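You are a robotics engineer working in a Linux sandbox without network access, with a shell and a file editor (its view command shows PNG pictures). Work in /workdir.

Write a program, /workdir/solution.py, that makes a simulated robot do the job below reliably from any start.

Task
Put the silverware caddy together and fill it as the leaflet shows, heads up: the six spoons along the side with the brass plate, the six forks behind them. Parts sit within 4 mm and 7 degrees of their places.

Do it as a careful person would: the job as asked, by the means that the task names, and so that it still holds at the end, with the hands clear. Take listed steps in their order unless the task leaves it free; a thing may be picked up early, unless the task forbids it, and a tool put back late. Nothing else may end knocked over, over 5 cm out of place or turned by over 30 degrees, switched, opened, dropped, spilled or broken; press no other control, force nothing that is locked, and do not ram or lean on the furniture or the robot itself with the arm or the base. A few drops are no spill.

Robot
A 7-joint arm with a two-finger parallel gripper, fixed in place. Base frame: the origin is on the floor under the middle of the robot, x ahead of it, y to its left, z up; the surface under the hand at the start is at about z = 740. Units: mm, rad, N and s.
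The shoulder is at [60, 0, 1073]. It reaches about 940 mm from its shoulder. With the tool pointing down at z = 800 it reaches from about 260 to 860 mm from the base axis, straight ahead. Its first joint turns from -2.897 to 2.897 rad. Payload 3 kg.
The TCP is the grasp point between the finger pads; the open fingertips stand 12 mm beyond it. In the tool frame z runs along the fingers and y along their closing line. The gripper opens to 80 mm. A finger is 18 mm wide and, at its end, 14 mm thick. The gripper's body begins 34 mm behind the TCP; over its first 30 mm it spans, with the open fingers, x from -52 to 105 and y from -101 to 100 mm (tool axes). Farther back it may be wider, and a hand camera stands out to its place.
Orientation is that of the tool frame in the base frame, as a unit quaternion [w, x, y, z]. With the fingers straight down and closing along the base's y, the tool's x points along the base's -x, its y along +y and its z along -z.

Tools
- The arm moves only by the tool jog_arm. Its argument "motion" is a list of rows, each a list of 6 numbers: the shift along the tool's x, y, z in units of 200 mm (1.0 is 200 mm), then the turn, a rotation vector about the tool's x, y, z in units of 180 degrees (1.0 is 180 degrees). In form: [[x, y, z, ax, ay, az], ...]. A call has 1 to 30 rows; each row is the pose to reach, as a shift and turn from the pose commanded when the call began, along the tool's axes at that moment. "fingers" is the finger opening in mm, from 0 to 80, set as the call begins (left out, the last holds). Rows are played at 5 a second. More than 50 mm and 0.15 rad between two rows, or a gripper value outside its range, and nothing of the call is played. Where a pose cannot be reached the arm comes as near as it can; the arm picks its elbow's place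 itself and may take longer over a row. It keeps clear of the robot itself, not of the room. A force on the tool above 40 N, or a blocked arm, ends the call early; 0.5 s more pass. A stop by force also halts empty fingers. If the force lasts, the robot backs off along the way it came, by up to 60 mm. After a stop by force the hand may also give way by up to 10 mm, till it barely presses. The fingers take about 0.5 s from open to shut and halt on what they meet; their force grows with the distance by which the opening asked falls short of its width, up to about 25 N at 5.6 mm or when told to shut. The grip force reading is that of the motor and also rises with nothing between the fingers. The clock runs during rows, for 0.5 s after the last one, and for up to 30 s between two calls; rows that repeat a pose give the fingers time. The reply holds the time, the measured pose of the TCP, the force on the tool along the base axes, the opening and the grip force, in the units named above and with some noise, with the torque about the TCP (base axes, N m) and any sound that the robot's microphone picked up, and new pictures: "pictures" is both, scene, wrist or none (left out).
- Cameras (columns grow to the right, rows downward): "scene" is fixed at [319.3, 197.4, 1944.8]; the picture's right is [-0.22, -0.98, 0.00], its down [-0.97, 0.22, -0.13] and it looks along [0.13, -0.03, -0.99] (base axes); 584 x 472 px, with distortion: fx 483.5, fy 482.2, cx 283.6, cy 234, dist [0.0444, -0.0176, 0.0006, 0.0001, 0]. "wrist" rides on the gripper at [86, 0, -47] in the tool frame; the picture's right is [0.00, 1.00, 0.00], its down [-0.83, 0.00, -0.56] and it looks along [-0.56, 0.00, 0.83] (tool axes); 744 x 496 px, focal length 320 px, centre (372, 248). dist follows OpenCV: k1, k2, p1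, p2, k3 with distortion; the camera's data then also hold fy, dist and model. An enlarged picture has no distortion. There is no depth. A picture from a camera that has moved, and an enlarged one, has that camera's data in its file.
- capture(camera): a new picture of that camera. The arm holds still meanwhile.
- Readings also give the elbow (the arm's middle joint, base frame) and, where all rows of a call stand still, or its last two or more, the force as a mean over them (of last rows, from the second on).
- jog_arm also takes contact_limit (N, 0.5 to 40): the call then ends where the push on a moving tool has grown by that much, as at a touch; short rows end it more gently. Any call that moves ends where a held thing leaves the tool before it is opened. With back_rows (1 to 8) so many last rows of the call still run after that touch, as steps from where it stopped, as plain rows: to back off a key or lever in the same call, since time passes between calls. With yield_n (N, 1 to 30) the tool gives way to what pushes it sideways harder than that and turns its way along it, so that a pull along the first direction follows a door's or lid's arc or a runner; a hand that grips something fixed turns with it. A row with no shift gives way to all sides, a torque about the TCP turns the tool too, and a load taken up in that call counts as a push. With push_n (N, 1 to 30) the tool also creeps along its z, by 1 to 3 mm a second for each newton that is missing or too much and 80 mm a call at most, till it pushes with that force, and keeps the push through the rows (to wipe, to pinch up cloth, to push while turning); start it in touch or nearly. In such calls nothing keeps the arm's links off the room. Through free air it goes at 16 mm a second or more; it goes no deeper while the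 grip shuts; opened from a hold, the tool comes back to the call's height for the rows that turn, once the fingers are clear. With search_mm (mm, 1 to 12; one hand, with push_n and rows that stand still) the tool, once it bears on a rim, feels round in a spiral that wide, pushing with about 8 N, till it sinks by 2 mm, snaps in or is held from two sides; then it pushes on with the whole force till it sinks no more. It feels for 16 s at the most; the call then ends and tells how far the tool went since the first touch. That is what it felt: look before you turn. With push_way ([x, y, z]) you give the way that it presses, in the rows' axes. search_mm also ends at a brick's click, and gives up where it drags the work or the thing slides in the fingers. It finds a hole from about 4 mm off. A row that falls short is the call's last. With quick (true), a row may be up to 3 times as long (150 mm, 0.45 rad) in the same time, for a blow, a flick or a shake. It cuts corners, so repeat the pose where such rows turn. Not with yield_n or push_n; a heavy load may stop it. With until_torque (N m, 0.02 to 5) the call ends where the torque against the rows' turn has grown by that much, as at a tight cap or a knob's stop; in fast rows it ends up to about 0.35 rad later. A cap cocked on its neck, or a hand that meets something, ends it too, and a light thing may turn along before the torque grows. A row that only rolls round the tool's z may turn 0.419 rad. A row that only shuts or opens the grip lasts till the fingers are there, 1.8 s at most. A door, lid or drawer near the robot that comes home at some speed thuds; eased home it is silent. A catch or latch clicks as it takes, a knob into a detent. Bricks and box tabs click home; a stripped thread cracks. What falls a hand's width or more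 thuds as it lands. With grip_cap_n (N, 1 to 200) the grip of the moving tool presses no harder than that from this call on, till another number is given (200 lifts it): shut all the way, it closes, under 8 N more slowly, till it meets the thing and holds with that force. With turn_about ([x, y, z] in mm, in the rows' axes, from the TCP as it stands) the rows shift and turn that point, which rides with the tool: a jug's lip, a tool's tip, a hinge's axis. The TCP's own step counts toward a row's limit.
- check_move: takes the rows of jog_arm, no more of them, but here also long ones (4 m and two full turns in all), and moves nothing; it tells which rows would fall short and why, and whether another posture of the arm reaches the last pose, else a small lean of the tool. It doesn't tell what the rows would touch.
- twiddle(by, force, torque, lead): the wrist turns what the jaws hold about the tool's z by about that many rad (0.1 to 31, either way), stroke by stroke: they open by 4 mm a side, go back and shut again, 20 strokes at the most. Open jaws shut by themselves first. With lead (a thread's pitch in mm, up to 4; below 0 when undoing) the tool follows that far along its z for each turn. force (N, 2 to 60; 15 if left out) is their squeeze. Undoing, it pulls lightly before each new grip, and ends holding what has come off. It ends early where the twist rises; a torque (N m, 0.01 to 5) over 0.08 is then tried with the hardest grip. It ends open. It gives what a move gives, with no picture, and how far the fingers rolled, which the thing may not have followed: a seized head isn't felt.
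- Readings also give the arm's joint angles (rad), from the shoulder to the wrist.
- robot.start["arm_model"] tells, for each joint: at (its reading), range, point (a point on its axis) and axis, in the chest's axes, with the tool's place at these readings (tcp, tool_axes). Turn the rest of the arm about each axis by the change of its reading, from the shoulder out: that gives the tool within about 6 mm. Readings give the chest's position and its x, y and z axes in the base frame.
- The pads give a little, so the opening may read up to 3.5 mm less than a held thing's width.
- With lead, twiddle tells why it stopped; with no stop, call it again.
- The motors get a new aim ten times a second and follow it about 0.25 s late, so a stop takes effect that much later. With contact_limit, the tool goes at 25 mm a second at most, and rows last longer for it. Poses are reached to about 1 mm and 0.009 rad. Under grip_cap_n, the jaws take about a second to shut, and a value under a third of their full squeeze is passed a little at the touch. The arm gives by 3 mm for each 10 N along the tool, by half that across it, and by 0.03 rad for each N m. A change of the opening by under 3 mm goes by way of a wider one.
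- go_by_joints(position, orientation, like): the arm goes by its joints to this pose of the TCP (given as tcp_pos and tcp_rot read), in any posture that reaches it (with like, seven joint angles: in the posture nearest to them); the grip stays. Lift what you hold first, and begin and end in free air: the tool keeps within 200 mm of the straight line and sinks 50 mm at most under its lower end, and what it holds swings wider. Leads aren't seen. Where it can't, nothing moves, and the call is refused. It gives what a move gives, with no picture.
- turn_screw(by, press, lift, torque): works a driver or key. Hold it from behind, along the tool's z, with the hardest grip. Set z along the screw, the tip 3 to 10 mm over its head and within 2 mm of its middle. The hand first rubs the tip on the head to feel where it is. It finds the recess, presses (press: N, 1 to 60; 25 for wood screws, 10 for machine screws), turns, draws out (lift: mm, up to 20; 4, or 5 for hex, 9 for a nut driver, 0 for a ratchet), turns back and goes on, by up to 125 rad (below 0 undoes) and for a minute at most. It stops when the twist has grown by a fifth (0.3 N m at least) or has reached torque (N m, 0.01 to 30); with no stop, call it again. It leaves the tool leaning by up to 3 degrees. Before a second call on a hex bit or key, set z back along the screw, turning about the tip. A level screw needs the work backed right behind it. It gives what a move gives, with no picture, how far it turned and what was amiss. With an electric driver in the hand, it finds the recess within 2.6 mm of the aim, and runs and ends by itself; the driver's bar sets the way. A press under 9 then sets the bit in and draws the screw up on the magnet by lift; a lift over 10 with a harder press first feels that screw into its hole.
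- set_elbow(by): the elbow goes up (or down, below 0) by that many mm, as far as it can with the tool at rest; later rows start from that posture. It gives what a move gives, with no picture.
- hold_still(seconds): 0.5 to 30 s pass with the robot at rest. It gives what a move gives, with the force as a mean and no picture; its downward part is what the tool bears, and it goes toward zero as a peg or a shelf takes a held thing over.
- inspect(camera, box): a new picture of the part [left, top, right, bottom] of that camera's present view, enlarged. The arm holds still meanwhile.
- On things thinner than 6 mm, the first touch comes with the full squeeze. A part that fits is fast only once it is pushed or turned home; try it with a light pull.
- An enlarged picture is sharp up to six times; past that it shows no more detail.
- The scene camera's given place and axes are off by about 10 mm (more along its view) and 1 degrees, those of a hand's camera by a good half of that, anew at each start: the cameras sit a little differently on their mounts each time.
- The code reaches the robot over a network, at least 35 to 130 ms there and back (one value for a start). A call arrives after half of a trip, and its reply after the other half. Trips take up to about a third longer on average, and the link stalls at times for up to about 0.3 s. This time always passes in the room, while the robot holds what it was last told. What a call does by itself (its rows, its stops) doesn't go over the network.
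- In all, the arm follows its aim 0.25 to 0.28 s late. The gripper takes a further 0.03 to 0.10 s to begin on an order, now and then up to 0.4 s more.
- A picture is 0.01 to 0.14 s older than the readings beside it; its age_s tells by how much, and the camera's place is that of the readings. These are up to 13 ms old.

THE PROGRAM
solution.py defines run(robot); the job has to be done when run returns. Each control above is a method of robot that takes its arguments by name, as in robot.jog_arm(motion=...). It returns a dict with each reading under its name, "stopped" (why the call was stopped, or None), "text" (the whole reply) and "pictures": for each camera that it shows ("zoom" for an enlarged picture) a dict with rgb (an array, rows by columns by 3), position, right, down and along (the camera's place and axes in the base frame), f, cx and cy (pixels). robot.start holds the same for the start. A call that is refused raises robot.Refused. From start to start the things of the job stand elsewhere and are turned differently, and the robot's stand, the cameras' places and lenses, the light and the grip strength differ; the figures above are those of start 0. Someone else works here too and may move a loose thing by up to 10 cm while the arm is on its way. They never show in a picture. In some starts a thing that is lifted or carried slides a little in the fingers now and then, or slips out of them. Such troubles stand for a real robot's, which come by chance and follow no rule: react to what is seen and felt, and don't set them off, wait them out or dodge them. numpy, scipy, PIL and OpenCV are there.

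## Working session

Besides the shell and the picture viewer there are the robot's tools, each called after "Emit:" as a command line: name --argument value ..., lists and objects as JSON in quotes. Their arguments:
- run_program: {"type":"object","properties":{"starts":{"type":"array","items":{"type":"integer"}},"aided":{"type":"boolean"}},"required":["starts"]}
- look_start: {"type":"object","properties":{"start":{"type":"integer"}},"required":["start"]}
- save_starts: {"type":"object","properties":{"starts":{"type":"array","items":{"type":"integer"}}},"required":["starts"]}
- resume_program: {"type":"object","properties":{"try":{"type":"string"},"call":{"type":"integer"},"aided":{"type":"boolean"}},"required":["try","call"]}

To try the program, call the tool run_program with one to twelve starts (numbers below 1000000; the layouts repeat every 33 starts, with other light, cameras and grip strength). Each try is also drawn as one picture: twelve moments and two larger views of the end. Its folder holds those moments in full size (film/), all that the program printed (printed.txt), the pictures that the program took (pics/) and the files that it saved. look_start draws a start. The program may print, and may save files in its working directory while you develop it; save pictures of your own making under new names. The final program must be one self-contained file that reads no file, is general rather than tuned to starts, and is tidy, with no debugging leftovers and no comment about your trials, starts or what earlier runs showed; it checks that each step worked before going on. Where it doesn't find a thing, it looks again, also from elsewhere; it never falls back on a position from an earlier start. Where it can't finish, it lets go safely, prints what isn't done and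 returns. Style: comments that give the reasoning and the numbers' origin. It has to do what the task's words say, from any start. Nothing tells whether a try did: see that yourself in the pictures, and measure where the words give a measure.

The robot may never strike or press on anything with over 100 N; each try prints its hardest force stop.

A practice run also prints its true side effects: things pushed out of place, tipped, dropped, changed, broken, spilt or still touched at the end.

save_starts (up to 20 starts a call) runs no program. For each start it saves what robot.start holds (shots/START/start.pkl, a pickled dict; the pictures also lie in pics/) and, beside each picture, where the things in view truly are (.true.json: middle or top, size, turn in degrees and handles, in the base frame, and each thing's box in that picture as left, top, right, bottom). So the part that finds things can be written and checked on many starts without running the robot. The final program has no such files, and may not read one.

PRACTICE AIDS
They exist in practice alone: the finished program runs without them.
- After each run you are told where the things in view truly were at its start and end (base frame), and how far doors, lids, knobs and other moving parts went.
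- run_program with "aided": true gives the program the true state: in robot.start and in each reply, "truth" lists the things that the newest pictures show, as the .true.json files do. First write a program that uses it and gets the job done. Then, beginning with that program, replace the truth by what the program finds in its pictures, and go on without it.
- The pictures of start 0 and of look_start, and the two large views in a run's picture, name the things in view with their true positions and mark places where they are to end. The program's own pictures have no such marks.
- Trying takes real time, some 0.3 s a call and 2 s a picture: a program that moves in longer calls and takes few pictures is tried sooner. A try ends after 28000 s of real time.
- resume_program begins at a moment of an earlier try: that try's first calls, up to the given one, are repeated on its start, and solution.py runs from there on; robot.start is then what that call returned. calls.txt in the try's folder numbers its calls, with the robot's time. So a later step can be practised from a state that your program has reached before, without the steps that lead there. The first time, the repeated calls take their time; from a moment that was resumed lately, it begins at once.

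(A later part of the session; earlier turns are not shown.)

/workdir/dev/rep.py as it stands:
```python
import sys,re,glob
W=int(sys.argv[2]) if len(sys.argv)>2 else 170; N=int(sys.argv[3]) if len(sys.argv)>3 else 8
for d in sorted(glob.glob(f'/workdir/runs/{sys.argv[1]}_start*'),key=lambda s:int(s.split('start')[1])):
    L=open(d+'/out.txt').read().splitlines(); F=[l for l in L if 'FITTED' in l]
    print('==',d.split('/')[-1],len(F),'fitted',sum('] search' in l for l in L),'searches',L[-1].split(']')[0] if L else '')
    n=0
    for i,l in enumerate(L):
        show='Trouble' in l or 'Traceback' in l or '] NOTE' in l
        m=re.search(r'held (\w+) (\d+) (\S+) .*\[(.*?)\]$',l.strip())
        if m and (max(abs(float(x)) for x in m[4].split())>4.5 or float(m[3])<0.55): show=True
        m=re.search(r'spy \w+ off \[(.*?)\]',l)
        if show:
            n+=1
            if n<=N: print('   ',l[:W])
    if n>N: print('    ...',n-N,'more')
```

Emit:
run_program --starts '[231,232,233,234,235,236,237,238,239,240,247,249]' --aided false

```text
start 231: the program ran to its end; ended at 1603 s after 564 calls; force stops 0; side effects: none; picture: runs/042_start231/film.png
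truly, at the start (base frame, mm): slate caddy base middle [610.0, 129.0, 753.0], turned -89.0 degrees; pine tree end middle [462.0, 240.0, 813.0], turned -109.0 degrees; pine tree end middle [461.0, 51.0, 813.0], turned -100.0 degrees; caddy rail middle [597.0, 332.0, 746.0], turned 0.0 degrees; caddy rail middle [576.0, -80.0, 746.0], turned 2.0 degrees; bistro fork middle [539.0, 383.0, 747.0], turned -91.0 degrees; bistro fork middle [541.0, 435.0, 747.0], turned -88.0 degrees; bistro fork middle [547.0, 478.0, 747.0], turned -90.0 degrees; bistro fork middle [535.0, 521.0, 747.0], turned -92.0 degrees; bistro fork middle [526.0, 570.0, 747.0], turned -89.0 degrees; bistro fork middle [662.0, 651.0, 747.0], turned -84.0 degrees; bistro spoon middle [532.0, -150.0, 747.0], turned -92.0 degrees; bistro spoon middle [538.0, -193.0, 747.0], turned -88.0 degrees; bistro spoon middle [544.0, -242.0, 747.0], turned -90.0 degrees; bistro spoon middle [526.0, -291.0, 747.0], turned -90.0 degrees; bistro spoon middle [538.0, -334.0, 747.0], turned -88.0 degrees
truly, at the end (base frame, mm): slate caddy base middle [610.0, 129.0, 753.0], turned -89.0 degrees; pine tree end middle [608.0, 276.0, 818.0], turned -179.0 degrees; pine tree end middle [613.0, -18.0, 818.0], turned -179.0 degrees; caddy rail middle [645.0, 130.0, 824.0], turned 91.0 degrees; caddy rail middle [577.0, 128.0, 824.0], turned 91.0 degrees; bistro fork middle [645.0, 196.0, 850.0], turned -89.0 degrees; bistro fork middle [646.0, 19.0, 850.0], turned -89.0 degrees; bistro fork middle [647.0, 63.0, 850.0], turned -90.0 degrees; bistro fork middle [646.0, 107.0, 850.0], turned -89.0 degrees; bistro fork middle [644.0, 152.0, 850.0], turned -89.0 degrees; bistro fork middle [643.0, 238.0, 850.0], turned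 -89.0 degrees; bistro spoon middle [580.0, 17.0, 847.0], turned -89.0 degrees; bistro spoon middle [577.0, 63.0, 847.0], turned -89.0 degrees; bistro spoon middle [576.0, 106.0, 847.0], turned -89.0 degrees; bistro spoon middle [575.0, 151.0, 847.0], turned -89.0 degrees; bistro spoon middle [574.0, 194.0, 847.0], turned -89.0 degrees
left: [] t 1602.8

start 232: the program ran to its end; ended at 1614 s after 530 calls; force stops 0; side effects: none; picture: runs/042_start232/film.png
truly, at the start (base frame, mm): slate caddy base middle [483.0, 418.0, 753.0], turned -45.0 degrees; pine tree end middle [307.0, 408.0, 813.0], turned -50.0 degrees; pine tree end middle [395.0, 299.0, 813.0], turned -28.0 degrees; caddy rail middle [295.0, 544.0, 746.0], turned 45.0 degrees; caddy rail middle [593.0, 251.0, 746.0], turned 45.0 degrees; bistro fork middle [227.0, 557.0, 747.0], turned -47.0 degrees; bistro fork middle [182.0, 582.0, 747.0], turned -45.0 degrees; bistro fork middle [155.0, 619.0, 747.0], turned -45.0 degrees; bistro fork middle [116.0, 640.0, 747.0], turned -47.0 degrees; bistro fork middle [85.0, 680.0, 747.0], turned -43.0 degrees; bistro fork middle [41.0, 758.0, 747.0], turned -41.0 degrees; bistro spoon middle [614.0, 201.0, 747.0], turned -45.0 degrees; bistro spoon middle [623.0, 138.0, 747.0], turned -43.0 degrees; bistro spoon middle [662.0, 108.0, 747.0], turned -45.0 degrees; bistro spoon middle [688.0, 64.0, 747.0], turned -47.0 degrees; bistro spoon middle [723.0, 39.0, 747.0], turned -43.0 degrees
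truly, at the end (base frame, mm): slate caddy base middle [483.0, 418.0, 753.0], turned -45.0 degrees; pine tree end middle [380.0, 522.0, 818.0], turned -135.0 degrees; pine tree end middle [588.0, 314.0, 818.0], turned 45.0 degrees; caddy rail middle [460.0, 394.0, 824.0], turned 135.0 degrees; caddy rail middle [507.0, 442.0, 824.0], turned 135.0 degrees; bistro fork middle [430.0, 520.0, 850.0], turned -45.0 degrees; bistro fork middle [461.0, 489.0, 850.0], turned -45.0 degrees; bistro fork middle [492.0, 457.0, 850.0], turned -45.0 degrees; bistro fork middle [522.0, 426.0, 850.0], turned -45.0 degrees; bistro fork middle [553.0, 396.0, 850.0], turned -45.0 degrees; bistro fork middle [586.0, 363.0, 850.0], turned -45.0 degrees; bistro spoon middle [537.0, 317.0, 847.0], turned -45.0 degrees; bistro spoon middle [381.0, 472.0, 847.0], turned -45.0 degrees; bistro spoon middle [412.0, 440.0, 847.0], turned -45.0 degrees; bistro spoon middle [445.0, 411.0, 847.0], turned -45.0 degrees; bistro spoon middle [475.0, 377.0, 847.0], turned -45.0 degrees
left: [] t 1614.2

start 233: the program ran to its end; ended at 1504 s after 487 calls; force stops 0; side effects: none; picture: runs/042_start233/film.png
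truly, at the start (base frame, mm): slate caddy base middle [560.0, 534.0, 753.0], turned -46.0 degrees; pine tree end middle [429.0, 474.0, 813.0], turned -78.0 degrees; pine tree end middle [482.0, 344.0, 813.0], turned -73.0 degrees; caddy rail middle [353.0, 616.0, 746.0], turned 45.0 degrees; caddy rail middle [673.0, 344.0, 746.0], turned 48.0 degrees; bistro fork middle [295.0, 628.0, 747.0], turned -49.0 degrees; bistro fork middle [280.0, 681.0, 747.0], turned -44.0 degrees; bistro fork middle [226.0, 689.0, 747.0], turned -45.0 degrees; bistro fork middle [193.0, 719.0, 747.0], turned -47.0 degrees; bistro fork middle [156.0, 751.0, 747.0], turned -43.0 degrees; bistro fork middle [99.0, 808.0, 747.0], turned -40.0 degrees; bistro spoon middle [656.0, 234.0, 747.0], turned -46.0 degrees; bistro spoon middle [694.0, 209.0, 747.0], turned -43.0 degrees; bistro spoon middle [733.0, 178.0, 747.0], turned -45.0 degrees; bistro spoon middle [759.0, 135.0, 747.0], turned -47.0 degrees; bistro spoon middle [793.0, 109.0, 747.0], turned -43.0 degrees
truly, at the end (base frame, mm): slate caddy base middle [560.0, 534.0, 753.0], turned -46.0 degrees; pine tree end middle [458.0, 640.0, 818.0], turned -135.0 degrees; pine tree end middle [662.0, 428.0, 818.0], turned -136.0 degrees; caddy rail middle [536.0, 511.0, 824.0], turned 134.0 degrees; caddy rail middle [585.0, 558.0, 824.0], turned 134.0 degrees; bistro fork middle [660.0, 480.0, 850.0], turned -46.0 degrees; bistro fork middle [631.0, 511.0, 850.0], turned -46.0 degrees; bistro fork middle [600.0, 543.0, 850.0], turned -46.0 degrees; bistro fork middle [570.0, 574.0, 850.0], turned -46.0 degrees; bistro fork middle [540.0, 606.0, 850.0], turned -46.0 degrees; bistro fork middle [509.0, 637.0, 850.0], turned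 -46.0 degrees; bistro spoon middle [613.0, 432.0, 847.0], turned -46.0 degrees; bistro spoon middle [581.0, 464.0, 847.0], turned -46.0 degrees; bistro spoon middle [551.0, 495.0, 847.0], turned -46.0 degrees; bistro spoon middle [521.0, 526.0, 847.0], turned -46.0 degrees; bistro spoon middle [490.0, 558.0, 847.0], turned -46.0 degrees
left: [] t 1503.7

start 234: the program ran to its end; ended at 1531 s after 507 calls; force stops 0; side effects: none; picture: runs/042_start234/film.png
truly, at the start (base frame, mm): slate caddy base middle [487.0, 501.0, 753.0], turned -44.0 degrees; pine tree end middle [313.0, 489.0, 813.0], turned -17.0 degrees; pine tree end middle [470.0, 346.0, 813.0], turned -35.0 degrees; caddy rail middle [308.0, 630.0, 746.0], turned 45.0 degrees; caddy rail middle [603.0, 326.0, 746.0], turned 44.0 degrees; bistro fork middle [236.0, 625.0, 747.0], turned -44.0 degrees; bistro fork middle [181.0, 655.0, 747.0], turned -43.0 degrees; bistro fork middle [155.0, 689.0, 747.0], turned -45.0 degrees; bistro fork middle [116.0, 711.0, 747.0], turned -47.0 degrees; bistro fork middle [115.0, 774.0, 747.0], turned -45.0 degrees; bistro fork middle [27.0, 807.0, 747.0], turned -26.0 degrees; bistro spoon middle [589.0, 235.0, 747.0], turned -47.0 degrees; bistro spoon middle [623.0, 209.0, 747.0], turned -43.0 degrees; bistro spoon middle [662.0, 178.0, 747.0], turned -45.0 degrees; bistro spoon middle [688.0, 135.0, 747.0], turned -47.0 degrees; bistro spoon middle [723.0, 109.0, 747.0], turned -43.0 degrees
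truly, at the end (base frame, mm): slate caddy base middle [487.0, 501.0, 753.0], turned -44.0 degrees; pine tree end middle [380.0, 602.0, 818.0], turned -133.0 degrees; pine tree end middle [594.0, 400.0, 818.0], turned -133.0 degrees; caddy rail middle [463.0, 477.0, 824.0], turned 137.0 degrees; caddy rail middle [510.0, 526.0, 824.0], turned 137.0 degrees; bistro fork middle [590.0, 451.0, 850.0], turned -44.0 degrees; bistro fork middle [558.0, 481.0, 850.0], turned -43.0 degrees; bistro fork middle [525.0, 511.0, 850.0], turned -43.0 degrees; bistro fork middle [493.0, 541.0, 850.0], turned -44.0 degrees; bistro fork middle [461.0, 571.0, 850.0], turned -43.0 degrees; bistro fork middle [430.0, 601.0, 850.0], turned -43.0 degrees; bistro spoon middle [542.0, 400.0, 847.0], turned -43.0 degrees; bistro spoon middle [511.0, 431.0, 847.0], turned -43.0 degrees; bistro spoon middle [479.0, 461.0, 847.0], turned -43.0 degrees; bistro spoon middle [447.0, 492.0, 847.0], turned -43.0 degrees; bistro spoon middle [414.0, 523.0, 847.0], turned -43.0 degrees
left: [] t 1530.8

start 235: the program ran to its end; ended at 1593 s after 519 calls; force stops 0; side effects: none; picture: runs/042_start235/film.png
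truly, at the start (base frame, mm): slate caddy base middle [532.0, 483.0, 753.0], turned -45.0 degrees; pine tree end middle [323.0, 457.0, 813.0], turned -58.0 degrees; pine tree end middle [487.0, 289.0, 813.0], turned -52.0 degrees; caddy rail middle [329.0, 586.0, 746.0], turned 45.0 degrees; caddy rail middle [635.0, 307.0, 746.0], turned 46.0 degrees; bistro fork middle [246.0, 585.0, 747.0], turned -43.0 degrees; bistro fork middle [216.0, 620.0, 747.0], turned -43.0 degrees; bistro fork middle [190.0, 654.0, 747.0], turned -45.0 degrees; bistro fork middle [152.0, 676.0, 747.0], turned -46.0 degrees; bistro fork middle [103.0, 692.0, 747.0], turned -43.0 degrees; bistro fork middle [118.0, 811.0, 747.0], turned -47.0 degrees; bistro spoon middle [619.0, 207.0, 747.0], turned -40.0 degrees; bistro spoon middle [658.0, 174.0, 747.0], turned -43.0 degrees; bistro spoon middle [697.0, 143.0, 747.0], turned -45.0 degrees; bistro spoon middle [724.0, 100.0, 747.0], turned -46.0 degrees; bistro spoon middle [758.0, 74.0, 747.0], turned -43.0 degrees
truly, at the end (base frame, mm): slate caddy base middle [532.0, 483.0, 753.0], turned -45.0 degrees; pine tree end middle [429.0, 588.0, 818.0], turned -135.0 degrees; pine tree end middle [635.0, 379.0, 818.0], turned -135.0 degrees; caddy rail middle [508.0, 459.0, 824.0], turned 135.0 degrees; caddy rail middle [555.0, 507.0, 824.0], turned 135.0 degrees; bistro fork middle [476.0, 585.0, 850.0], turned -45.0 degrees; bistro fork middle [510.0, 552.0, 850.0], turned -45.0 degrees; bistro fork middle [540.0, 522.0, 850.0], turned -45.0 degrees; bistro fork middle [571.0, 489.0, 850.0], turned -45.0 degrees; bistro fork middle [604.0, 459.0, 850.0], turned -45.0 degrees; bistro fork middle [632.0, 428.0, 850.0], turned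 -45.0 degrees; bistro spoon middle [430.0, 535.0, 847.0], turned -45.0 degrees; bistro spoon middle [461.0, 505.0, 847.0], turned -45.0 degrees; bistro spoon middle [492.0, 474.0, 847.0], turned -45.0 degrees; bistro spoon middle [524.0, 444.0, 847.0], turned -45.0 degrees; bistro spoon middle [554.0, 412.0, 847.0], turned -45.0 degrees
left: [] t 1592.8

start 236: the program ran to its end; ended at 1415 s after 471 calls; force stops 0; side effects: none; picture: runs/042_start236/film.png
truly, at the start (base frame, mm): slate caddy base middle [553.0, 515.0, 753.0], turned -51.0 degrees; pine tree end middle [394.0, 492.0, 813.0], turned -46.0 degrees; pine tree end middle [491.0, 366.0, 813.0], turned -75.0 degrees; caddy rail middle [352.0, 620.0, 746.0], turned 45.0 degrees; caddy rail middle [667.0, 320.0, 746.0], turned 46.0 degrees; bistro fork middle [286.0, 630.0, 747.0], turned -45.0 degrees; bistro fork middle [251.0, 655.0, 747.0], turned -43.0 degrees; bistro fork middle [226.0, 689.0, 747.0], turned -45.0 degrees; bistro fork middle [173.0, 702.0, 747.0], turned -44.0 degrees; bistro fork middle [156.0, 751.0, 747.0], turned -43.0 degrees; bistro fork middle [103.0, 792.0, 747.0], turned -50.0 degrees; bistro spoon middle [659.0, 235.0, 747.0], turned -47.0 degrees; bistro spoon middle [694.0, 209.0, 747.0], turned -43.0 degrees; bistro spoon middle [733.0, 178.0, 747.0], turned -45.0 degrees; bistro spoon middle [759.0, 135.0, 747.0], turned -47.0 degrees; bistro spoon middle [793.0, 109.0, 747.0], turned -43.0 degrees
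truly, at the end (base frame, mm): slate caddy base middle [553.0, 515.0, 753.0], turned -51.0 degrees; pine tree end middle [460.0, 629.0, 818.0], turned -141.0 degrees; pine tree end middle [647.0, 402.0, 818.0], turned -140.0 degrees; caddy rail middle [528.0, 494.0, 824.0], turned 129.0 degrees; caddy rail middle [580.0, 537.0, 824.0], turned 129.0 degrees; bistro fork middle [651.0, 451.0, 850.0], turned -50.0 degrees; bistro fork middle [622.0, 486.0, 850.0], turned -51.0 degrees; bistro fork middle [593.0, 520.0, 850.0], turned -51.0 degrees; bistro fork middle [566.0, 554.0, 850.0], turned -51.0 degrees; bistro fork middle [538.0, 588.0, 850.0], turned -50.0 degrees; bistro fork middle [509.0, 621.0, 850.0], turned -51.0 degrees; bistro spoon middle [597.0, 409.0, 847.0], turned -50.0 degrees; bistro spoon middle [569.0, 443.0, 847.0], turned -50.0 degrees; bistro spoon middle [541.0, 478.0, 847.0], turned -51.0 degrees; bistro spoon middle [512.0, 510.0, 847.0], turned -51.0 degrees; bistro spoon middle [484.0, 544.0, 847.0], turned -51.0 degrees
left: [] t 1414.5

start 237: the program ran to its end; ended at 1621 s after 526 calls; force stops 0; side effects: none; picture: runs/042_start237/film.png
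truly, at the start (base frame, mm): slate caddy base middle [416.0, 521.0, 753.0], turned -16.0 degrees; pine tree end middle [248.0, 413.0, 813.0], turned -19.0 degrees; pine tree end middle [346.0, 324.0, 813.0], turned -36.0 degrees; caddy rail middle [223.0, 622.0, 746.0], turned 45.0 degrees; caddy rail middle [521.0, 316.0, 746.0], turned 44.0 degrees; bistro fork middle [162.0, 624.0, 747.0], turned -45.0 degrees; bistro fork middle [124.0, 659.0, 747.0], turned -41.0 degrees; bistro fork middle [72.0, 678.0, 747.0], turned -45.0 degrees; bistro fork middle [45.0, 711.0, 747.0], turned -46.0 degrees; bistro fork middle [14.0, 751.0, 747.0], turned -43.0 degrees; bistro fork middle [18.0, 836.0, 747.0], turned -54.0 degrees; bistro spoon middle [518.0, 235.0, 747.0], turned -46.0 degrees; bistro spoon middle [552.0, 209.0, 747.0], turned -43.0 degrees; bistro spoon middle [591.0, 179.0, 747.0], turned -45.0 degrees; bistro spoon middle [618.0, 135.0, 747.0], turned -46.0 degrees; bistro spoon middle [652.0, 109.0, 747.0], turned -43.0 degrees
truly, at the end (base frame, mm): slate caddy base middle [416.0, 521.0, 753.0], turned -16.0 degrees; pine tree end middle [275.0, 562.0, 818.0], turned -106.0 degrees; pine tree end middle [557.0, 480.0, 818.0], turned -106.0 degrees; caddy rail middle [425.0, 553.0, 824.0], turned 164.0 degrees; caddy rail middle [406.0, 489.0, 824.0], turned 164.0 degrees; bistro fork middle [319.0, 583.0, 850.0], turned -16.0 degrees; bistro fork middle [362.0, 572.0, 850.0], turned -16.0 degrees; bistro fork middle [403.0, 561.0, 850.0], turned -16.0 degrees; bistro fork middle [445.0, 548.0, 850.0], turned -16.0 degrees; bistro fork middle [489.0, 535.0, 850.0], turned -16.0 degrees; bistro fork middle [530.0, 523.0, 850.0], turned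 -16.0 degrees; bistro spoon middle [301.0, 518.0, 847.0], turned -16.0 degrees; bistro spoon middle [343.0, 506.0, 847.0], turned -16.0 degrees; bistro spoon middle [384.0, 495.0, 847.0], turned -16.0 degrees; bistro spoon middle [427.0, 481.0, 847.0], turned -16.0 degrees; bistro spoon middle [470.0, 470.0, 847.0], turned -16.0 degrees
left: [] t 1621.3

start 238: the program ran to its end; ended at 1559 s after 519 calls; force stops 0; side effects: none; picture: runs/042_start238/film.png
truly, at the start (base frame, mm): slate caddy base middle [533.0, 499.0, 753.0], turned -43.0 degrees; pine tree end middle [363.0, 477.0, 813.0], turned -60.0 degrees; pine tree end middle [501.0, 316.0, 813.0], turned -58.0 degrees; caddy rail middle [358.0, 624.0, 746.0], turned 44.0 degrees; caddy rail middle [668.0, 333.0, 746.0], turned 44.0 degrees; bistro fork middle [282.0, 616.0, 747.0], turned -47.0 degrees; bistro fork middle [251.0, 655.0, 747.0], turned -43.0 degrees; bistro fork middle [226.0, 689.0, 747.0], turned -45.0 degrees; bistro fork middle [187.0, 711.0, 747.0], turned -47.0 degrees; bistro fork middle [156.0, 751.0, 747.0], turned -43.0 degrees; bistro fork middle [114.0, 822.0, 747.0], turned -29.0 degrees; bistro spoon middle [659.0, 235.0, 747.0], turned -47.0 degrees; bistro spoon middle [694.0, 209.0, 747.0], turned -43.0 degrees; bistro spoon middle [733.0, 178.0, 747.0], turned -45.0 degrees; bistro spoon middle [759.0, 135.0, 747.0], turned -47.0 degrees; bistro spoon middle [793.0, 109.0, 747.0], turned -43.0 degrees
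truly, at the end (base frame, mm): slate caddy base middle [533.0, 499.0, 753.0], turned -43.0 degrees; pine tree end middle [425.0, 599.0, 818.0], turned -132.0 degrees; pine tree end middle [641.0, 400.0, 818.0], turned -133.0 degrees; caddy rail middle [556.0, 525.0, 824.0], turned 137.0 degrees; caddy rail middle [510.0, 474.0, 824.0], turned 137.0 degrees; bistro fork middle [637.0, 452.0, 850.0], turned -43.0 degrees; bistro fork middle [605.0, 479.0, 850.0], turned -43.0 degrees; bistro fork middle [571.0, 510.0, 850.0], turned -43.0 degrees; bistro fork middle [539.0, 541.0, 850.0], turned -43.0 degrees; bistro fork middle [506.0, 570.0, 850.0], turned -43.0 degrees; bistro fork middle [476.0, 599.0, 850.0], turned -43.0 degrees; bistro spoon middle [591.0, 400.0, 847.0], turned -43.0 degrees; bistro spoon middle [558.0, 431.0, 847.0], turned -43.0 degrees; bistro spoon middle [526.0, 460.0, 847.0], turned -42.0 degrees; bistro spoon middle [494.0, 491.0, 847.0], turned -42.0 degrees; bistro spoon middle [461.0, 519.0, 847.0], turned -42.0 degrees
left: [] t 1559.4

start 239: the program ran to its end; ended at 1609 s after 512 calls; force stops 0; side effects: none; picture: runs/042_start239/film.png
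truly, at the start (base frame, mm): slate caddy base middle [538.0, 498.0, 753.0], turned -46.0 degrees; pine tree end middle [363.0, 421.0, 813.0], turned -40.0 degrees; pine tree end middle [514.0, 328.0, 813.0], turned -51.0 degrees; caddy rail middle [361.0, 611.0, 746.0], turned 48.0 degrees; caddy rail middle [664.0, 322.0, 746.0], turned 45.0 degrees; bistro fork middle [275.0, 607.0, 747.0], turned -50.0 degrees; bistro fork middle [251.0, 655.0, 747.0], turned -43.0 degrees; bistro fork middle [225.0, 689.0, 747.0], turned -45.0 degrees; bistro fork middle [187.0, 711.0, 747.0], turned -46.0 degrees; bistro fork middle [177.0, 770.0, 747.0], turned -46.0 degrees; bistro fork middle [91.0, 813.0, 747.0], turned -58.0 degrees; bistro spoon middle [651.0, 238.0, 747.0], turned -46.0 degrees; bistro spoon middle [690.0, 205.0, 747.0], turned -44.0 degrees; bistro spoon middle [733.0, 179.0, 747.0], turned -45.0 degrees; bistro spoon middle [759.0, 135.0, 747.0], turned -46.0 degrees; bistro spoon middle [793.0, 110.0, 747.0], turned -43.0 degrees
truly, at the end (base frame, mm): slate caddy base middle [538.0, 498.0, 753.0], turned -46.0 degrees; pine tree end middle [436.0, 604.0, 818.0], turned -135.0 degrees; pine tree end middle [640.0, 392.0, 818.0], turned -136.0 degrees; caddy rail middle [563.0, 522.0, 824.0], turned 134.0 degrees; caddy rail middle [514.0, 475.0, 824.0], turned 134.0 degrees; bistro fork middle [639.0, 443.0, 850.0], turned -46.0 degrees; bistro fork middle [609.0, 475.0, 850.0], turned -46.0 degrees; bistro fork middle [578.0, 506.0, 850.0], turned -46.0 degrees; bistro fork middle [549.0, 537.0, 850.0], turned -46.0 degrees; bistro fork middle [517.0, 569.0, 850.0], turned -46.0 degrees; bistro fork middle [487.0, 602.0, 850.0], turned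 -45.0 degrees; bistro spoon middle [590.0, 396.0, 847.0], turned -46.0 degrees; bistro spoon middle [560.0, 426.0, 847.0], turned -46.0 degrees; bistro spoon middle [530.0, 460.0, 847.0], turned -46.0 degrees; bistro spoon middle [499.0, 490.0, 847.0], turned -46.0 degrees; bistro spoon middle [468.0, 523.0, 847.0], turned -46.0 degrees
left: [] t 1608.7

start 240: the program ran to its end; ended at 1549 s after 517 calls; force stops 0; side effects: none; picture: runs/042_start240/film.png
truly, at the start (base frame, mm): slate caddy base middle [441.0, 484.0, 753.0], turned -51.0 degrees; pine tree end middle [267.0, 453.0, 813.0], turned -69.0 degrees; pine tree end middle [391.0, 292.0, 813.0], turned -10.0 degrees; caddy rail middle [258.0, 586.0, 746.0], turned 45.0 degrees; caddy rail middle [556.0, 293.0, 746.0], turned 49.0 degrees; bistro fork middle [179.0, 579.0, 747.0], turned -43.0 degrees; bistro fork middle [147.0, 623.0, 747.0], turned -44.0 degrees; bistro fork middle [120.0, 654.0, 747.0], turned -45.0 degrees; bistro fork middle [66.0, 662.0, 747.0], turned -47.0 degrees; bistro fork middle [50.0, 715.0, 747.0], turned -43.0 degrees; bistro fork middle [65.0, 824.0, 747.0], turned -40.0 degrees; bistro spoon middle [553.0, 199.0, 747.0], turned -47.0 degrees; bistro spoon middle [587.0, 174.0, 747.0], turned -43.0 degrees; bistro spoon middle [627.0, 143.0, 747.0], turned -45.0 degrees; bistro spoon middle [653.0, 100.0, 747.0], turned -47.0 degrees; bistro spoon middle [687.0, 74.0, 747.0], turned -43.0 degrees
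truly, at the end (base frame, mm): slate caddy base middle [441.0, 484.0, 753.0], turned -51.0 degrees; pine tree end middle [348.0, 597.0, 818.0], turned -140.0 degrees; pine tree end middle [534.0, 370.0, 818.0], turned 40.0 degrees; caddy rail middle [467.0, 505.0, 824.0], turned 129.0 degrees; caddy rail middle [415.0, 462.0, 824.0], turned 129.0 degrees; bistro fork middle [537.0, 419.0, 850.0], turned -51.0 degrees; bistro fork middle [510.0, 453.0, 850.0], turned -51.0 degrees; bistro fork middle [482.0, 488.0, 850.0], turned -50.0 degrees; bistro fork middle [453.0, 521.0, 850.0], turned -51.0 degrees; bistro fork middle [425.0, 557.0, 850.0], turned -51.0 degrees; bistro fork middle [396.0, 590.0, 850.0], turned -51.0 degrees; bistro spoon middle [484.0, 377.0, 847.0], turned -51.0 degrees; bistro spoon middle [456.0, 411.0, 847.0], turned -50.0 degrees; bistro spoon middle [427.0, 444.0, 847.0], turned -51.0 degrees; bistro spoon middle [400.0, 478.0, 847.0], turned -51.0 degrees; bistro spoon middle [372.0, 513.0, 847.0], turned -50.0 degrees
left: [] t 1549.3

start 247: the program ran to its end; ended at 1760 s after 554 calls; force stops 0; side effects: none; picture: runs/042_start247/film.png
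truly, at the start (base frame, mm): slate caddy base middle [630.0, 514.0, 753.0], turned -31.0 degrees; pine tree end middle [444.0, 486.0, 813.0], turned -43.0 degrees; pine tree end middle [583.0, 321.0, 813.0], turned -77.0 degrees; caddy rail middle [418.0, 605.0, 746.0], turned 45.0 degrees; caddy rail middle [735.0, 322.0, 746.0], turned 45.0 degrees; bistro fork middle [333.0, 603.0, 747.0], turned -46.0 degrees; bistro fork middle [322.0, 655.0, 747.0], turned -43.0 degrees; bistro fork middle [296.0, 689.0, 747.0], turned -45.0 degrees; bistro fork middle [243.0, 695.0, 747.0], turned -45.0 degrees; bistro fork middle [226.0, 751.0, 747.0], turned -43.0 degrees; bistro fork middle [192.0, 849.0, 747.0], turned -30.0 degrees; bistro spoon middle [737.0, 250.0, 747.0], turned -48.0 degrees; bistro spoon middle [764.0, 209.0, 747.0], turned -43.0 degrees; bistro spoon middle [803.0, 179.0, 747.0], turned -45.0 degrees; bistro spoon middle [830.0, 135.0, 747.0], turned -46.0 degrees; bistro spoon middle [864.0, 110.0, 747.0], turned -43.0 degrees
truly, at the end (base frame, mm): slate caddy base middle [618.0, 496.0, 753.0], turned -37.0 degrees; pine tree end middle [500.0, 584.0, 818.0], turned -126.0 degrees; pine tree end middle [736.0, 409.0, 818.0], turned -126.0 degrees; caddy rail middle [598.0, 470.0, 824.0], turned 143.0 degrees; caddy rail middle [638.0, 524.0, 824.0], turned 143.0 degrees; bistro fork middle [550.0, 589.0, 850.0], turned -37.0 degrees; bistro fork middle [584.0, 564.0, 850.0], turned -36.0 degrees; bistro fork middle [620.0, 538.0, 850.0], turned -36.0 degrees; bistro fork middle [655.0, 511.0, 850.0], turned -37.0 degrees; bistro fork middle [690.0, 485.0, 850.0], turned -36.0 degrees; bistro fork middle [726.0, 459.0, 850.0], turned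 -37.0 degrees; bistro spoon middle [509.0, 536.0, 847.0], turned -36.0 degrees; bistro spoon middle [544.0, 508.0, 847.0], turned -36.0 degrees; bistro spoon middle [581.0, 483.0, 847.0], turned -37.0 degrees; bistro spoon middle [614.0, 456.0, 847.0], turned -37.0 degrees; bistro spoon middle [651.0, 430.0, 847.0], turned -37.0 degrees
left: [] t 1760.5

start 249: the program ran to its end; ended at 1574 s after 486 calls; force stops 0; side effects: none; picture: runs/042_start249/film.png
truly, at the start (base frame, mm): slate caddy base middle [520.0, 416.0, 753.0], turned -40.0 degrees; pine tree end middle [344.0, 379.0, 813.0], turned -42.0 degrees; pine tree end middle [515.0, 239.0, 813.0], turned -53.0 degrees; caddy rail middle [364.0, 551.0, 746.0], turned 45.0 degrees; caddy rail middle [664.0, 251.0, 746.0], turned 45.0 degrees; bistro fork middle [286.0, 550.0, 747.0], turned -46.0 degrees; bistro fork middle [251.0, 584.0, 747.0], turned -43.0 degrees; bistro fork middle [225.0, 619.0, 747.0], turned -45.0 degrees; bistro fork middle [195.0, 655.0, 747.0], turned -47.0 degrees; bistro fork middle [156.0, 680.0, 747.0], turned -43.0 degrees; bistro fork middle [137.0, 774.0, 747.0], turned -42.0 degrees; bistro spoon middle [659.0, 164.0, 747.0], turned -46.0 degrees; bistro spoon middle [694.0, 138.0, 747.0], turned -43.0 degrees; bistro spoon middle [733.0, 108.0, 747.0], turned -45.0 degrees; bistro spoon middle [759.0, 64.0, 747.0], turned -46.0 degrees; bistro spoon middle [793.0, 39.0, 747.0], turned -43.0 degrees
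truly, at the end (base frame, mm): slate caddy base middle [520.0, 416.0, 753.0], turned -40.0 degrees; pine tree end middle [408.0, 511.0, 818.0], turned -130.0 degrees; pine tree end middle [632.0, 322.0, 818.0], turned -130.0 degrees; caddy rail middle [541.0, 442.0, 824.0], turned 140.0 degrees; caddy rail middle [497.0, 390.0, 824.0], turned 140.0 degrees; bistro fork middle [459.0, 514.0, 850.0], turned -40.0 degrees; bistro fork middle [492.0, 485.0, 850.0], turned -40.0 degrees; bistro fork middle [524.0, 457.0, 850.0], turned -40.0 degrees; bistro fork middle [558.0, 428.0, 850.0], turned -40.0 degrees; bistro fork middle [593.0, 401.0, 850.0], turned -40.0 degrees; bistro fork middle [625.0, 371.0, 850.0], turned -41.0 degrees; bistro spoon middle [413.0, 460.0, 847.0], turned -40.0 degrees; bistro spoon middle [447.0, 432.0, 847.0], turned -40.0 degrees; bistro spoon middle [480.0, 405.0, 847.0], turned -40.0 degrees; bistro spoon middle [514.0, 376.0, 847.0], turned -40.0 degrees; bistro spoon middle [548.0, 347.0, 847.0], turned -40.0 degrees
left: [] t 1574.1
```

```bash
cd /workdir; cp -r src src_042; python3 dev/rep.py 042 170 8; ls runs/042_start231; cat dev/meas.py | head -40
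```

```text
== 042_start231 16 fitted 8 searches [564 1603s
== 042_start232 16 fitted 3 searches [530 1614s
== 042_start233 16 fitted 2 searches [487 1504s
== 042_start234 16 fitted 5 searches [507 1531s
== 042_start235 16 fitted 2 searches [519 1593s
    [84 258s] held fork 9 0.68 [-1.04 -0.04  1.13] [ 0.64  2.27 -0.14] [-0.01 -0.12  4.57]
    [221 688s] held fork 9 0.7 [-2.12 -0.06  1.42] [ 0.61  3.34 -0.03] [-0.56 -0.3   6.46]
    [345 1051s] held spoon 2 0.73 [ 0.   -0.14  2.95] [ 0.12  1.45 -0.2 ] [0.65 0.12 5.15]
== 042_start236 16 fitted 1 searches [471 1414s
== 042_start237 16 fitted 3 searches [526 1621s
== 042_start238 16 fitted 0 searches [519 1559s
    [20 77s] Trouble: the move was stopped in row 7: the held thing left the tool.
== 042_start239 16 fitted 5 searches [512 1609s
    [63 227s] Trouble: the rail has been moved.
== 042_start240 16 fitted 6 searches [517 1549s
    [72 217s] held rail 2 0.86 [-1.44 -0.43  0.52] [-0.36  6.45 -0.1 ] [ 0.54 -0.22  6.61]
    [361 1038s] held spoon 2 0.85 [0.61 0.21 0.56] [ 1.08 -3.44  0.21] [-9.2  -2.89  0.43]
== 042_start247 16 fitted 2 searches [554 1760s
    [300 977s] held fork 2 0.73 [ 5.06 -0.46 -1.62] [-0.96  0.01 -0.1 ] [ 5.06  0.09 -1.61]
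== 042_start249 16 fitted 0 searches [486 1574s
    [251 807s] held fork 2 0.83 [-1.07 -0.24  1.37] [ 1.06  3.75 -0.23] [-0.37 -0.09  7.22]
    [475 1543s] held spoon 9 0.76 [ 0.67 -0.13  5.22] [-0.73 -0.01 -0.33] [0.71 1.95 5.09]
calls.log
calls.txt
film
film.png
out.txt
pics
printed.txt
solution.py
views
import numpy as np, cv2, pickle, sys
from scipy.spatial.transform import Rotation as Rot
from scipy.optimize import least_squares
from scipy.ndimage import map_coordinates
np.set_printoptions(precision=2,suppress=True,linewidth=160)
def rv(v): return Rot.from_rotvec(v).as_matrix()
def rz(a): return rv([0,0,a])
def tool(r):
    w,x,y,z=r['tcp_rot']; return np.array(r['tcp_pos'],float), Rot.from_quat([x,y,z,w]).as_matrix()
NOM_T=np.array([85.8,0,-48.1]); NOM_R=np.array([[0,1,0],[-0.827,0,-0.5622],[-0.5622,0,0.827]]).T
class View:
    def __init__(s,r,cam='wrist',tr=None):
        c=r['pictures'][cam]; s.rgb=c['rgb']; s.f=c['f']; s.c=np.array([c['cx'],c['cy']])
        s.R0=Rot.from_matrix(np.array([c['right'],c['down'],c['along']]).T).as_matrix(); s.t0=np.array(c['position'])
        s.tp,s.tR=tool(tr or r)
        s.set(np.zeros(7)); a=s.rgb.astype(np.float32)+8
        s.ch={'dark':-np.sqrt(a.mean(2)),'red':(a[...,0]-a[...,1])/(a.sum(2)+30)*30,'wood':(a[...,0]-a[...,2])/(a.sum(2)+30)*30,'green':(a[...,1]-a[...,0])/(a.sum(2)+30)*30}
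    def set(s,m,mode='cam'):
        R0,t0=(s.R0,s.t0) if mode=='cam' else (s.tR@NOM_R,s.tp+s.tR@NOM_T)
        s.R=R0@rv(m[3:6]/300); s.t=t0+R0@m[:3]; s.ff=s.f*(1+m[6]/300)
    def proj(s,X):
        q=(X-s.t)@s.R; return q[...,:2]/q[...,2:]*s.ff+s.c+OFF
    def ray(s,uv):
        uv=np.asarray(uv,float); d=np.concatenate([(uv-s.c-OFF)/s.ff,np.ones(uv.shape[:-1]+(1,))],-1); return d@s.R.T
    def onto(s,uv,z):
        d=s.ray(uv); return s.t+d*((z-s.t[2])/d[...,2:])
    def plane(s,o,u,v,ur,vr,res):
        U,V=np.meshgrid(np.arange(*ur,res),np.arange(vr[1],vr[0],-res)); p=s.proj(o+U[...,None]*u+V[...,None]*v).astype(np.float32)
        return cv2.remap(s.rgb,p[...,0],p[...,1],cv2.INTER_CUBIC)
OFF=-0.5
def box(a,b,c): return np.array([[x,y,z] for x in a for y in b for z in c],float)
def outline(v,V,step=6):
    p=v.proj(V); h=cv2.convexHull(p.astype(np.float32),returnPoints=False,clockwise=False)[:,0]; I=[];N=[]
    ctr=p.mean(0)
    for i,j in zip(h,np.roll(h,-1)):
        d=p[j]-p[i]; L=np.hypot(*d); n=np.array([d[1],-d[0]])/L
        if n@(p[i]-ctr)<0: n=-n
        k=min(int(L/step),60)
        for t in (np.arange(k)+.5)/max(k,1): I.append((i,j,t)); N.append(n)
    return np.array(I),np.array(N)
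```

```bash
cd /workdir; for f in x5 x6 x7 drop moved; do echo "=== $f"; head -30 dev/$f.py | cut -c1-220; done; grep -h -o "Trouble: .*" runs/0{2[3-9],3[0-6],42}_*/out.txt 2>/dev/null | sed 's/row [0-9]*/row N/; s/to [0-9]* mm/to N mm/' | sort | uniq -c | sort -rn | head -30
```

```text
=== x5
def run(robot):
    robot = Proxy(robot); j = Job(robot); a = j.arm
    try:
        j.calibrate()
        B = j.base.pose
        g = tool_pose([0, -8, FINGERTIP], 90)
        p = B @ g
        j.travel(raised(p, 20), 70)
        print(a.touch(raised(p, -5)), a.pose[:3, 3] - p[:3, 3])
        a.play([a.aim] * 10, push_n=25.0)
        for k in range(4):
            goal = shift(*B[:3, :3] @ [0, -6, 0]) @ a.aim
            a.play(between(a.aim, goal, 1.5), push_n=25.0, picture=True)
            print('dragged', a.reading['contact_force'], a.reading['torque'], carry(inverse(B), a.pose[:3, 3]), a.reading['stopped'], truth_near(robot, 'base', j.base.middle))
        a.play(between(a.aim, raised(a.aim, 40), 10)); a.aim = a.pose
        j.check_base(); B = j.base.pose
        p = B @ tool_pose([0, 62 + 16, -4], 90, 15)
        print(a.slack(p))
        j.travel(raised(p, 40), 70)
        print(a.touch(p))
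        for k in range(5):
            goal = shift(*B[:3, :3] @ [0, -6, 0]) @ a.aim
            a.play(between(a.aim, goal, 1.5), picture=True)
            print('hooked', a.reading['contact_force'], a.reading['torque'], carry(inverse(B), a.pose[:3, 3]), a.reading['stopped'], truth_near(robot, 'base', j.base.middle))
            if a.reading['stopped']: break
        a.play(between(a.aim, shift(*B[:3, :3] @ [0, 10, 0]) @ a.aim, 5))
        a.play(between(a.aim, j.within_reach(raised(a.aim, 40)), 10)); a.aim = a.pose
        j.check_base()
    except Exception: print(traceback.format_exc())
=== x6
import random
def arm_drop(j, kinds, rng):
    """test only: lets go of the next held part of these kinds somewhere on its way"""
    a = j.arm; follow = a.follow
    def f(poses, **o):
        if j.held and kinds and j.held.kind == kinds[0] and o.get('picture') and len(poses) > 6:
            kinds.pop(0); k = rng.randrange(1, len(poses)); follow(poses[:k]); print('DROP', j.held.kind, k, len(poses), (a.pose @ j.held.pose)[:3, 3])
            a.play(poses[k:k + 3], fingers=a.opening + 8); a.play([a.aim] * 3, fingers=0.0)
            raise Trouble('the move was stopped in row 1: the held thing left the tool')
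        return follow(poses, **o)
    a.follow = f
def run(robot):
    robot = Proxy(robot); j = Job(robot); a = j.arm; rng = random.Random()
    try:
        j.calibrate(); arm_drop(j, ['end', 'end'], rng)
        t = a.around(a.bearing(j.base.middle), a.radius(j.base.middle) - 140, 790)
        j.take_in(j.look_at(t, 300.0, None, 35, 12))
        for place in PLACES[:2]:
            try: j.fit_end(place)
            except Trouble as e: print(e)
            p = a.pose[:3, 3].copy(); p[2] = 760; j.held = None; keep = list(j.loose)
            for turned in (0, 45, -45): j.look_at(p, 300.0, a.bearing(p) + turned, 20, -3)
            print('REST', truth_near(robot, 'end', p, 400))
    except Exception: print(traceback.format_exc())
=== x7
import random
def arm_drop(j, kinds, rng):
    """test only: lets go of the next held part of these kinds somewhere on its way"""
    a = j.arm; follow = a.follow
    def f(poses, **o):
        if j.held and kinds and j.held.kind == kinds[0] and o.get('picture') and len(poses) > 6:
            kinds.pop(0); k = rng.randrange(1, len(poses)); follow(poses[:k]); print('DROP', j.held.kind, k, len(poses), (a.pose @ j.held.pose)[:3, 3])
            a.play(poses[k:k + 3], fingers=a.opening + 8); a.play([a.aim] * 3, fingers=0.0)
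            raise Trouble('the move was stopped in row 1: the held thing left the tool')
        return follow(poses, **o)
    a.follow = f
def run(robot):
    robot = Proxy(robot); j = Job(robot); a = j.arm; rng = random.Random()
    try:
        j.calibrate()
        t = a.around(a.bearing(j.base.middle), a.radius(j.base.middle) - 140, 790)
        j.take_in(j.look_at(t, 300.0, None, 35, 12))
        for place in PLACES[:2]:
            for _ in range(2):
                try: j.fit_end(place); break
                except Trouble as e: print(e); j.recover()
        first = rng.random() < .5
        for place in PLACES[2:4]:
            if first or place == PLACES[3]: arm_drop(j, ['rail'], rng)
            try: j.fit_rail(place); continue
            except Trouble as e: print(e)
            if not j.held: continue
            p = (a.pose @ j.held.pose)[:3, 3].copy(); p[2] = 770; j.held = None
            a.move(j.within_reach(raised(a.aim, 60)))
            for turned in (0, 45, -45): j.look_at(p, 340.0, a.bearing(p) + turned, 20, -3)
=== drop
import random
def arm_drop(j, kinds, rng):
    """test only: lets go of the next held part of these kinds somewhere on its way"""
    a = j.arm; follow = a.follow
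    def f(poses, **o):
        if j.held and kinds and j.held.kind == kinds[0] and o.get('picture') and len(poses) > 6:
            kinds.pop(0); k = rng.randrange(1, len(poses)); follow(poses[:k]); print('DROP', j.held.kind, k, len(poses), (a.pose @ j.held.pose)[:3, 3])
            a.play(poses[k:k + 3], fingers=a.opening + 8); a.play([a.aim] * 3, fingers=0.0)
            raise Trouble('the move was stopped in row 1: the held thing left the tool')
        return follow(poses, **o)
    a.follow = f
=== moved
import glob,pickle,sys,os,numpy as np
for d in sorted(glob.glob('/workdir/runs/%s_start*'%sys.argv[1])):
    seen={}; 
    for f in sorted(glob.glob(d+'/views/*.pkl')):
        v=pickle.load(open(f,'rb')); T=v['truth'] or []; T=T['things'] if isinstance(T,dict) else T
        if v['load']: continue
        for x in T:
            k=x['name'].split()[-1]; c=np.array(x['centre'])
            if c[2]>815 and k!='end' : continue
            L=seen.setdefault(k,[])
            if not any(np.linalg.norm(c-p)<3 for p,_ in L): L.append((c,int(f[-8:-4])))
    print(os.path.basename(d),{k:len(v) for k,v in seen.items()}, [(k,n,c.tolist()) for k,v in seen.items() for c,n in v[{'fork':6,'spoon':6,'rail':2,'end':4,'base':1}.get(k,99):]])
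     17 Trouble: the arm fell short of its aim.
     15 Trouble: the spoon cannot be brought within reach.
     10 Trouble: the end is not where it was.
      8 Trouble: no loose fork is to be seen.
      6 Trouble: the base was not felt where it was seen.
      4 Trouble: the rail has been moved.
      2 Trouble: the spoon does not stand in its hole.
      2 Trouble: the move was stopped in row N: the held thing left the tool.
      1 Trouble: the end slid down between the fingers.
      1 Trouble: the arm fell short of its aim
```

```bash
cd /workdir; ls runs | cut -d_ -f1 | uniq -c | tr '\n' ' '; echo; for r in 021 023 025 032 033 035 036; do python3 dev/moved.py $r 2>/dev/null | cut -c1-260; done | head -70; df -h /workdir | tail -1
```

```text
      1 002       1 003       1 004       1 005       1 006       6 007       1 008       3 009       3 010       1 011       2 012       2 013       3 014       2 015       2 016       1 017       1 018       3 019       3 020       4 021       4 022      12 023       6 024       8 025      10 026       2 028       1 029       1 030       2 031       2 032       1 033       2 034      12 035      10 036      10 037       6 038       6 039       8 040       6 041      12 042 
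021_start1 {'base': 1, 'end': 4, 'rail': 3, 'fork': 6, 'spoon': 6} [('rail', 43, [637.0, 297.0, 746.0])]
021_start11 {'base': 1, 'end': 4, 'rail': 2, 'fork': 6, 'spoon': 5} []
021_start2 {'base': 1, 'end': 4, 'rail': 2, 'fork': 6, 'spoon': 5} []
021_start6 {'base': 1, 'end': 2, 'rail': 2, 'fork': 6, 'spoon': 5} []
023_start33 {'base': 1, 'end': 4, 'rail': 2, 'fork': 6, 'spoon': 5} []
023_start34 {'base': 1, 'end': 4, 'rail': 2, 'fork': 6, 'spoon': 6} []
023_start35 {'base': 1, 'end': 4, 'rail': 2, 'fork': 6, 'spoon': 5} []
023_start36 {'base': 1, 'end': 4, 'rail': 3, 'fork': 6, 'spoon': 5} [('rail', 78, [301.0, 615.0, 746.0])]
023_start37 {'base': 1, 'end': 4, 'rail': 2, 'fork': 6, 'spoon': 5} []
023_start38 {'base': 1, 'end': 4, 'rail': 2, 'fork': 6, 'spoon': 5} []
023_start39 {'base': 1, 'end': 4, 'rail': 2, 'fork': 6, 'spoon': 5} []
023_start40 {'base': 1, 'end': 4, 'rail': 2, 'fork': 6, 'spoon': 5} []
023_start41 {'base': 1, 'end': 4, 'rail': 2, 'fork': 6, 'spoon': 5} []
023_start42 {'base': 1, 'end': 4, 'rail': 2, 'fork': 6, 'spoon': 5} []
023_start43 {'base': 1, 'end': 4, 'rail': 2, 'fork': 6, 'spoon': 5} []
023_start44 {'base': 1, 'end': 4, 'rail': 2, 'fork': 6, 'spoon': 6} []
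025_start110 {'base': 1, 'end': 4, 'rail': 2, 'fork': 6, 'spoon': 5} []
025_start67 {'base': 1, 'end': 4, 'rail': 3, 'fork': 6, 'spoon': 6} [('rail', 43, [620.0, 265.0, 746.0])]
025_start68 {'base': 1, 'end': 4, 'rail': 2, 'fork': 6, 'spoon': 5} []
025_start71 {'base': 1, 'end': 4, 'rail': 2, 'fork': 6, 'spoon': 5} []
025_start73 {'base': 1, 'end': 4, 'rail': 2, 'fork': 6, 'spoon': 6} []
025_start74 {'base': 1, 'end': 4, 'rail': 2, 'fork': 6, 'spoon': 5} []
025_start75 {'base': 1, 'end': 4, 'rail': 2, 'fork': 6, 'spoon': 5} []
025_start76 {'base': 1, 'end': 4, 'rail': 2, 'fork': 7, 'spoon': 5} [('fork', 242, [17.0, 753.0, 747.0])]
032_start49 {} []
032_start51 {} []
033_start16 {} []
035_start132 {'base': 1, 'end': 4, 'rail': 2, 'fork': 6, 'spoon': 6} []
035_start133 {'base': 1, 'end': 4, 'rail': 2, 'fork': 6, 'spoon': 5} []
035_start134 {'base': 1, 'end': 2, 'rail': 2, 'fork': 6, 'spoon': 5} []
035_start135 {'base': 1, 'end': 4, 'rail': 2, 'fork': 6, 'spoon': 5} []
035_start136 {'base': 1, 'end': 4, 'rail': 2, 'fork': 6, 'spoon': 5} []
035_start137 {'base': 1, 'end': 4, 'rail': 2, 'fork': 6, 'spoon': 5} []
035_start138 {'base': 1, 'end': 4, 'rail': 2, 'fork': 6, 'spoon': 5} []
035_start139 {'base': 1, 'end': 4, 'rail': 2, 'fork': 6, 'spoon': 5} []
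035_start140 {'base': 1, 'end': 4, 'rail': 2, 'fork': 6, 'spoon': 5} []
035_start141 {'base': 1, 'end': 4, 'rail': 2, 'fork': 6, 'spoon': 5} []
035_start142 {'base': 1, 'end': 4, 'rail': 2, 'fork': 6, 'spoon': 6} []
035_start143 {'base': 1, 'end': 4, 'rail': 2, 'fork': 6, 'spoon': 5} []
036_start165 {'base': 1, 'end': 4, 'rail': 2, 'fork': 6, 'spoon': 6} []
036_start166 {'base': 1, 'end': 4, 'rail': 2, 'fork': 6, 'spoon': 5} []
036_start168 {'base': 1, 'end': 4, 'rail': 2, 'fork': 6, 'spoon': 5} []
036_start169 {'base': 1, 'end': 3, 'rail': 2, 'fork': 6, 'spoon': 5} []
036_start170 {'base': 1, 'end': 4, 'rail': 2, 'fork': 6, 'spoon': 5} []
036_start171 {'base': 1, 'end': 4, 'rail': 2, 'fork': 6, 'spoon': 5} []
036_start172 {'base': 1, 'end': 3, 'rail': 2, 'fork': 6, 'spoon': 5} []
036_start173 {'base': 1, 'end': 4, 'rail': 2, 'fork': 6, 'spoon': 5} []
036_start174 {'base': 1, 'end': 4, 'rail': 2, 'fork': 6, 'spoon': 5} []
036_start175 {'base': 1, 'end': 4, 'rail': 2, 'fork': 6, 'spoon': 5} []
/dev/vda        252G  9.7G   72G  12% /
```

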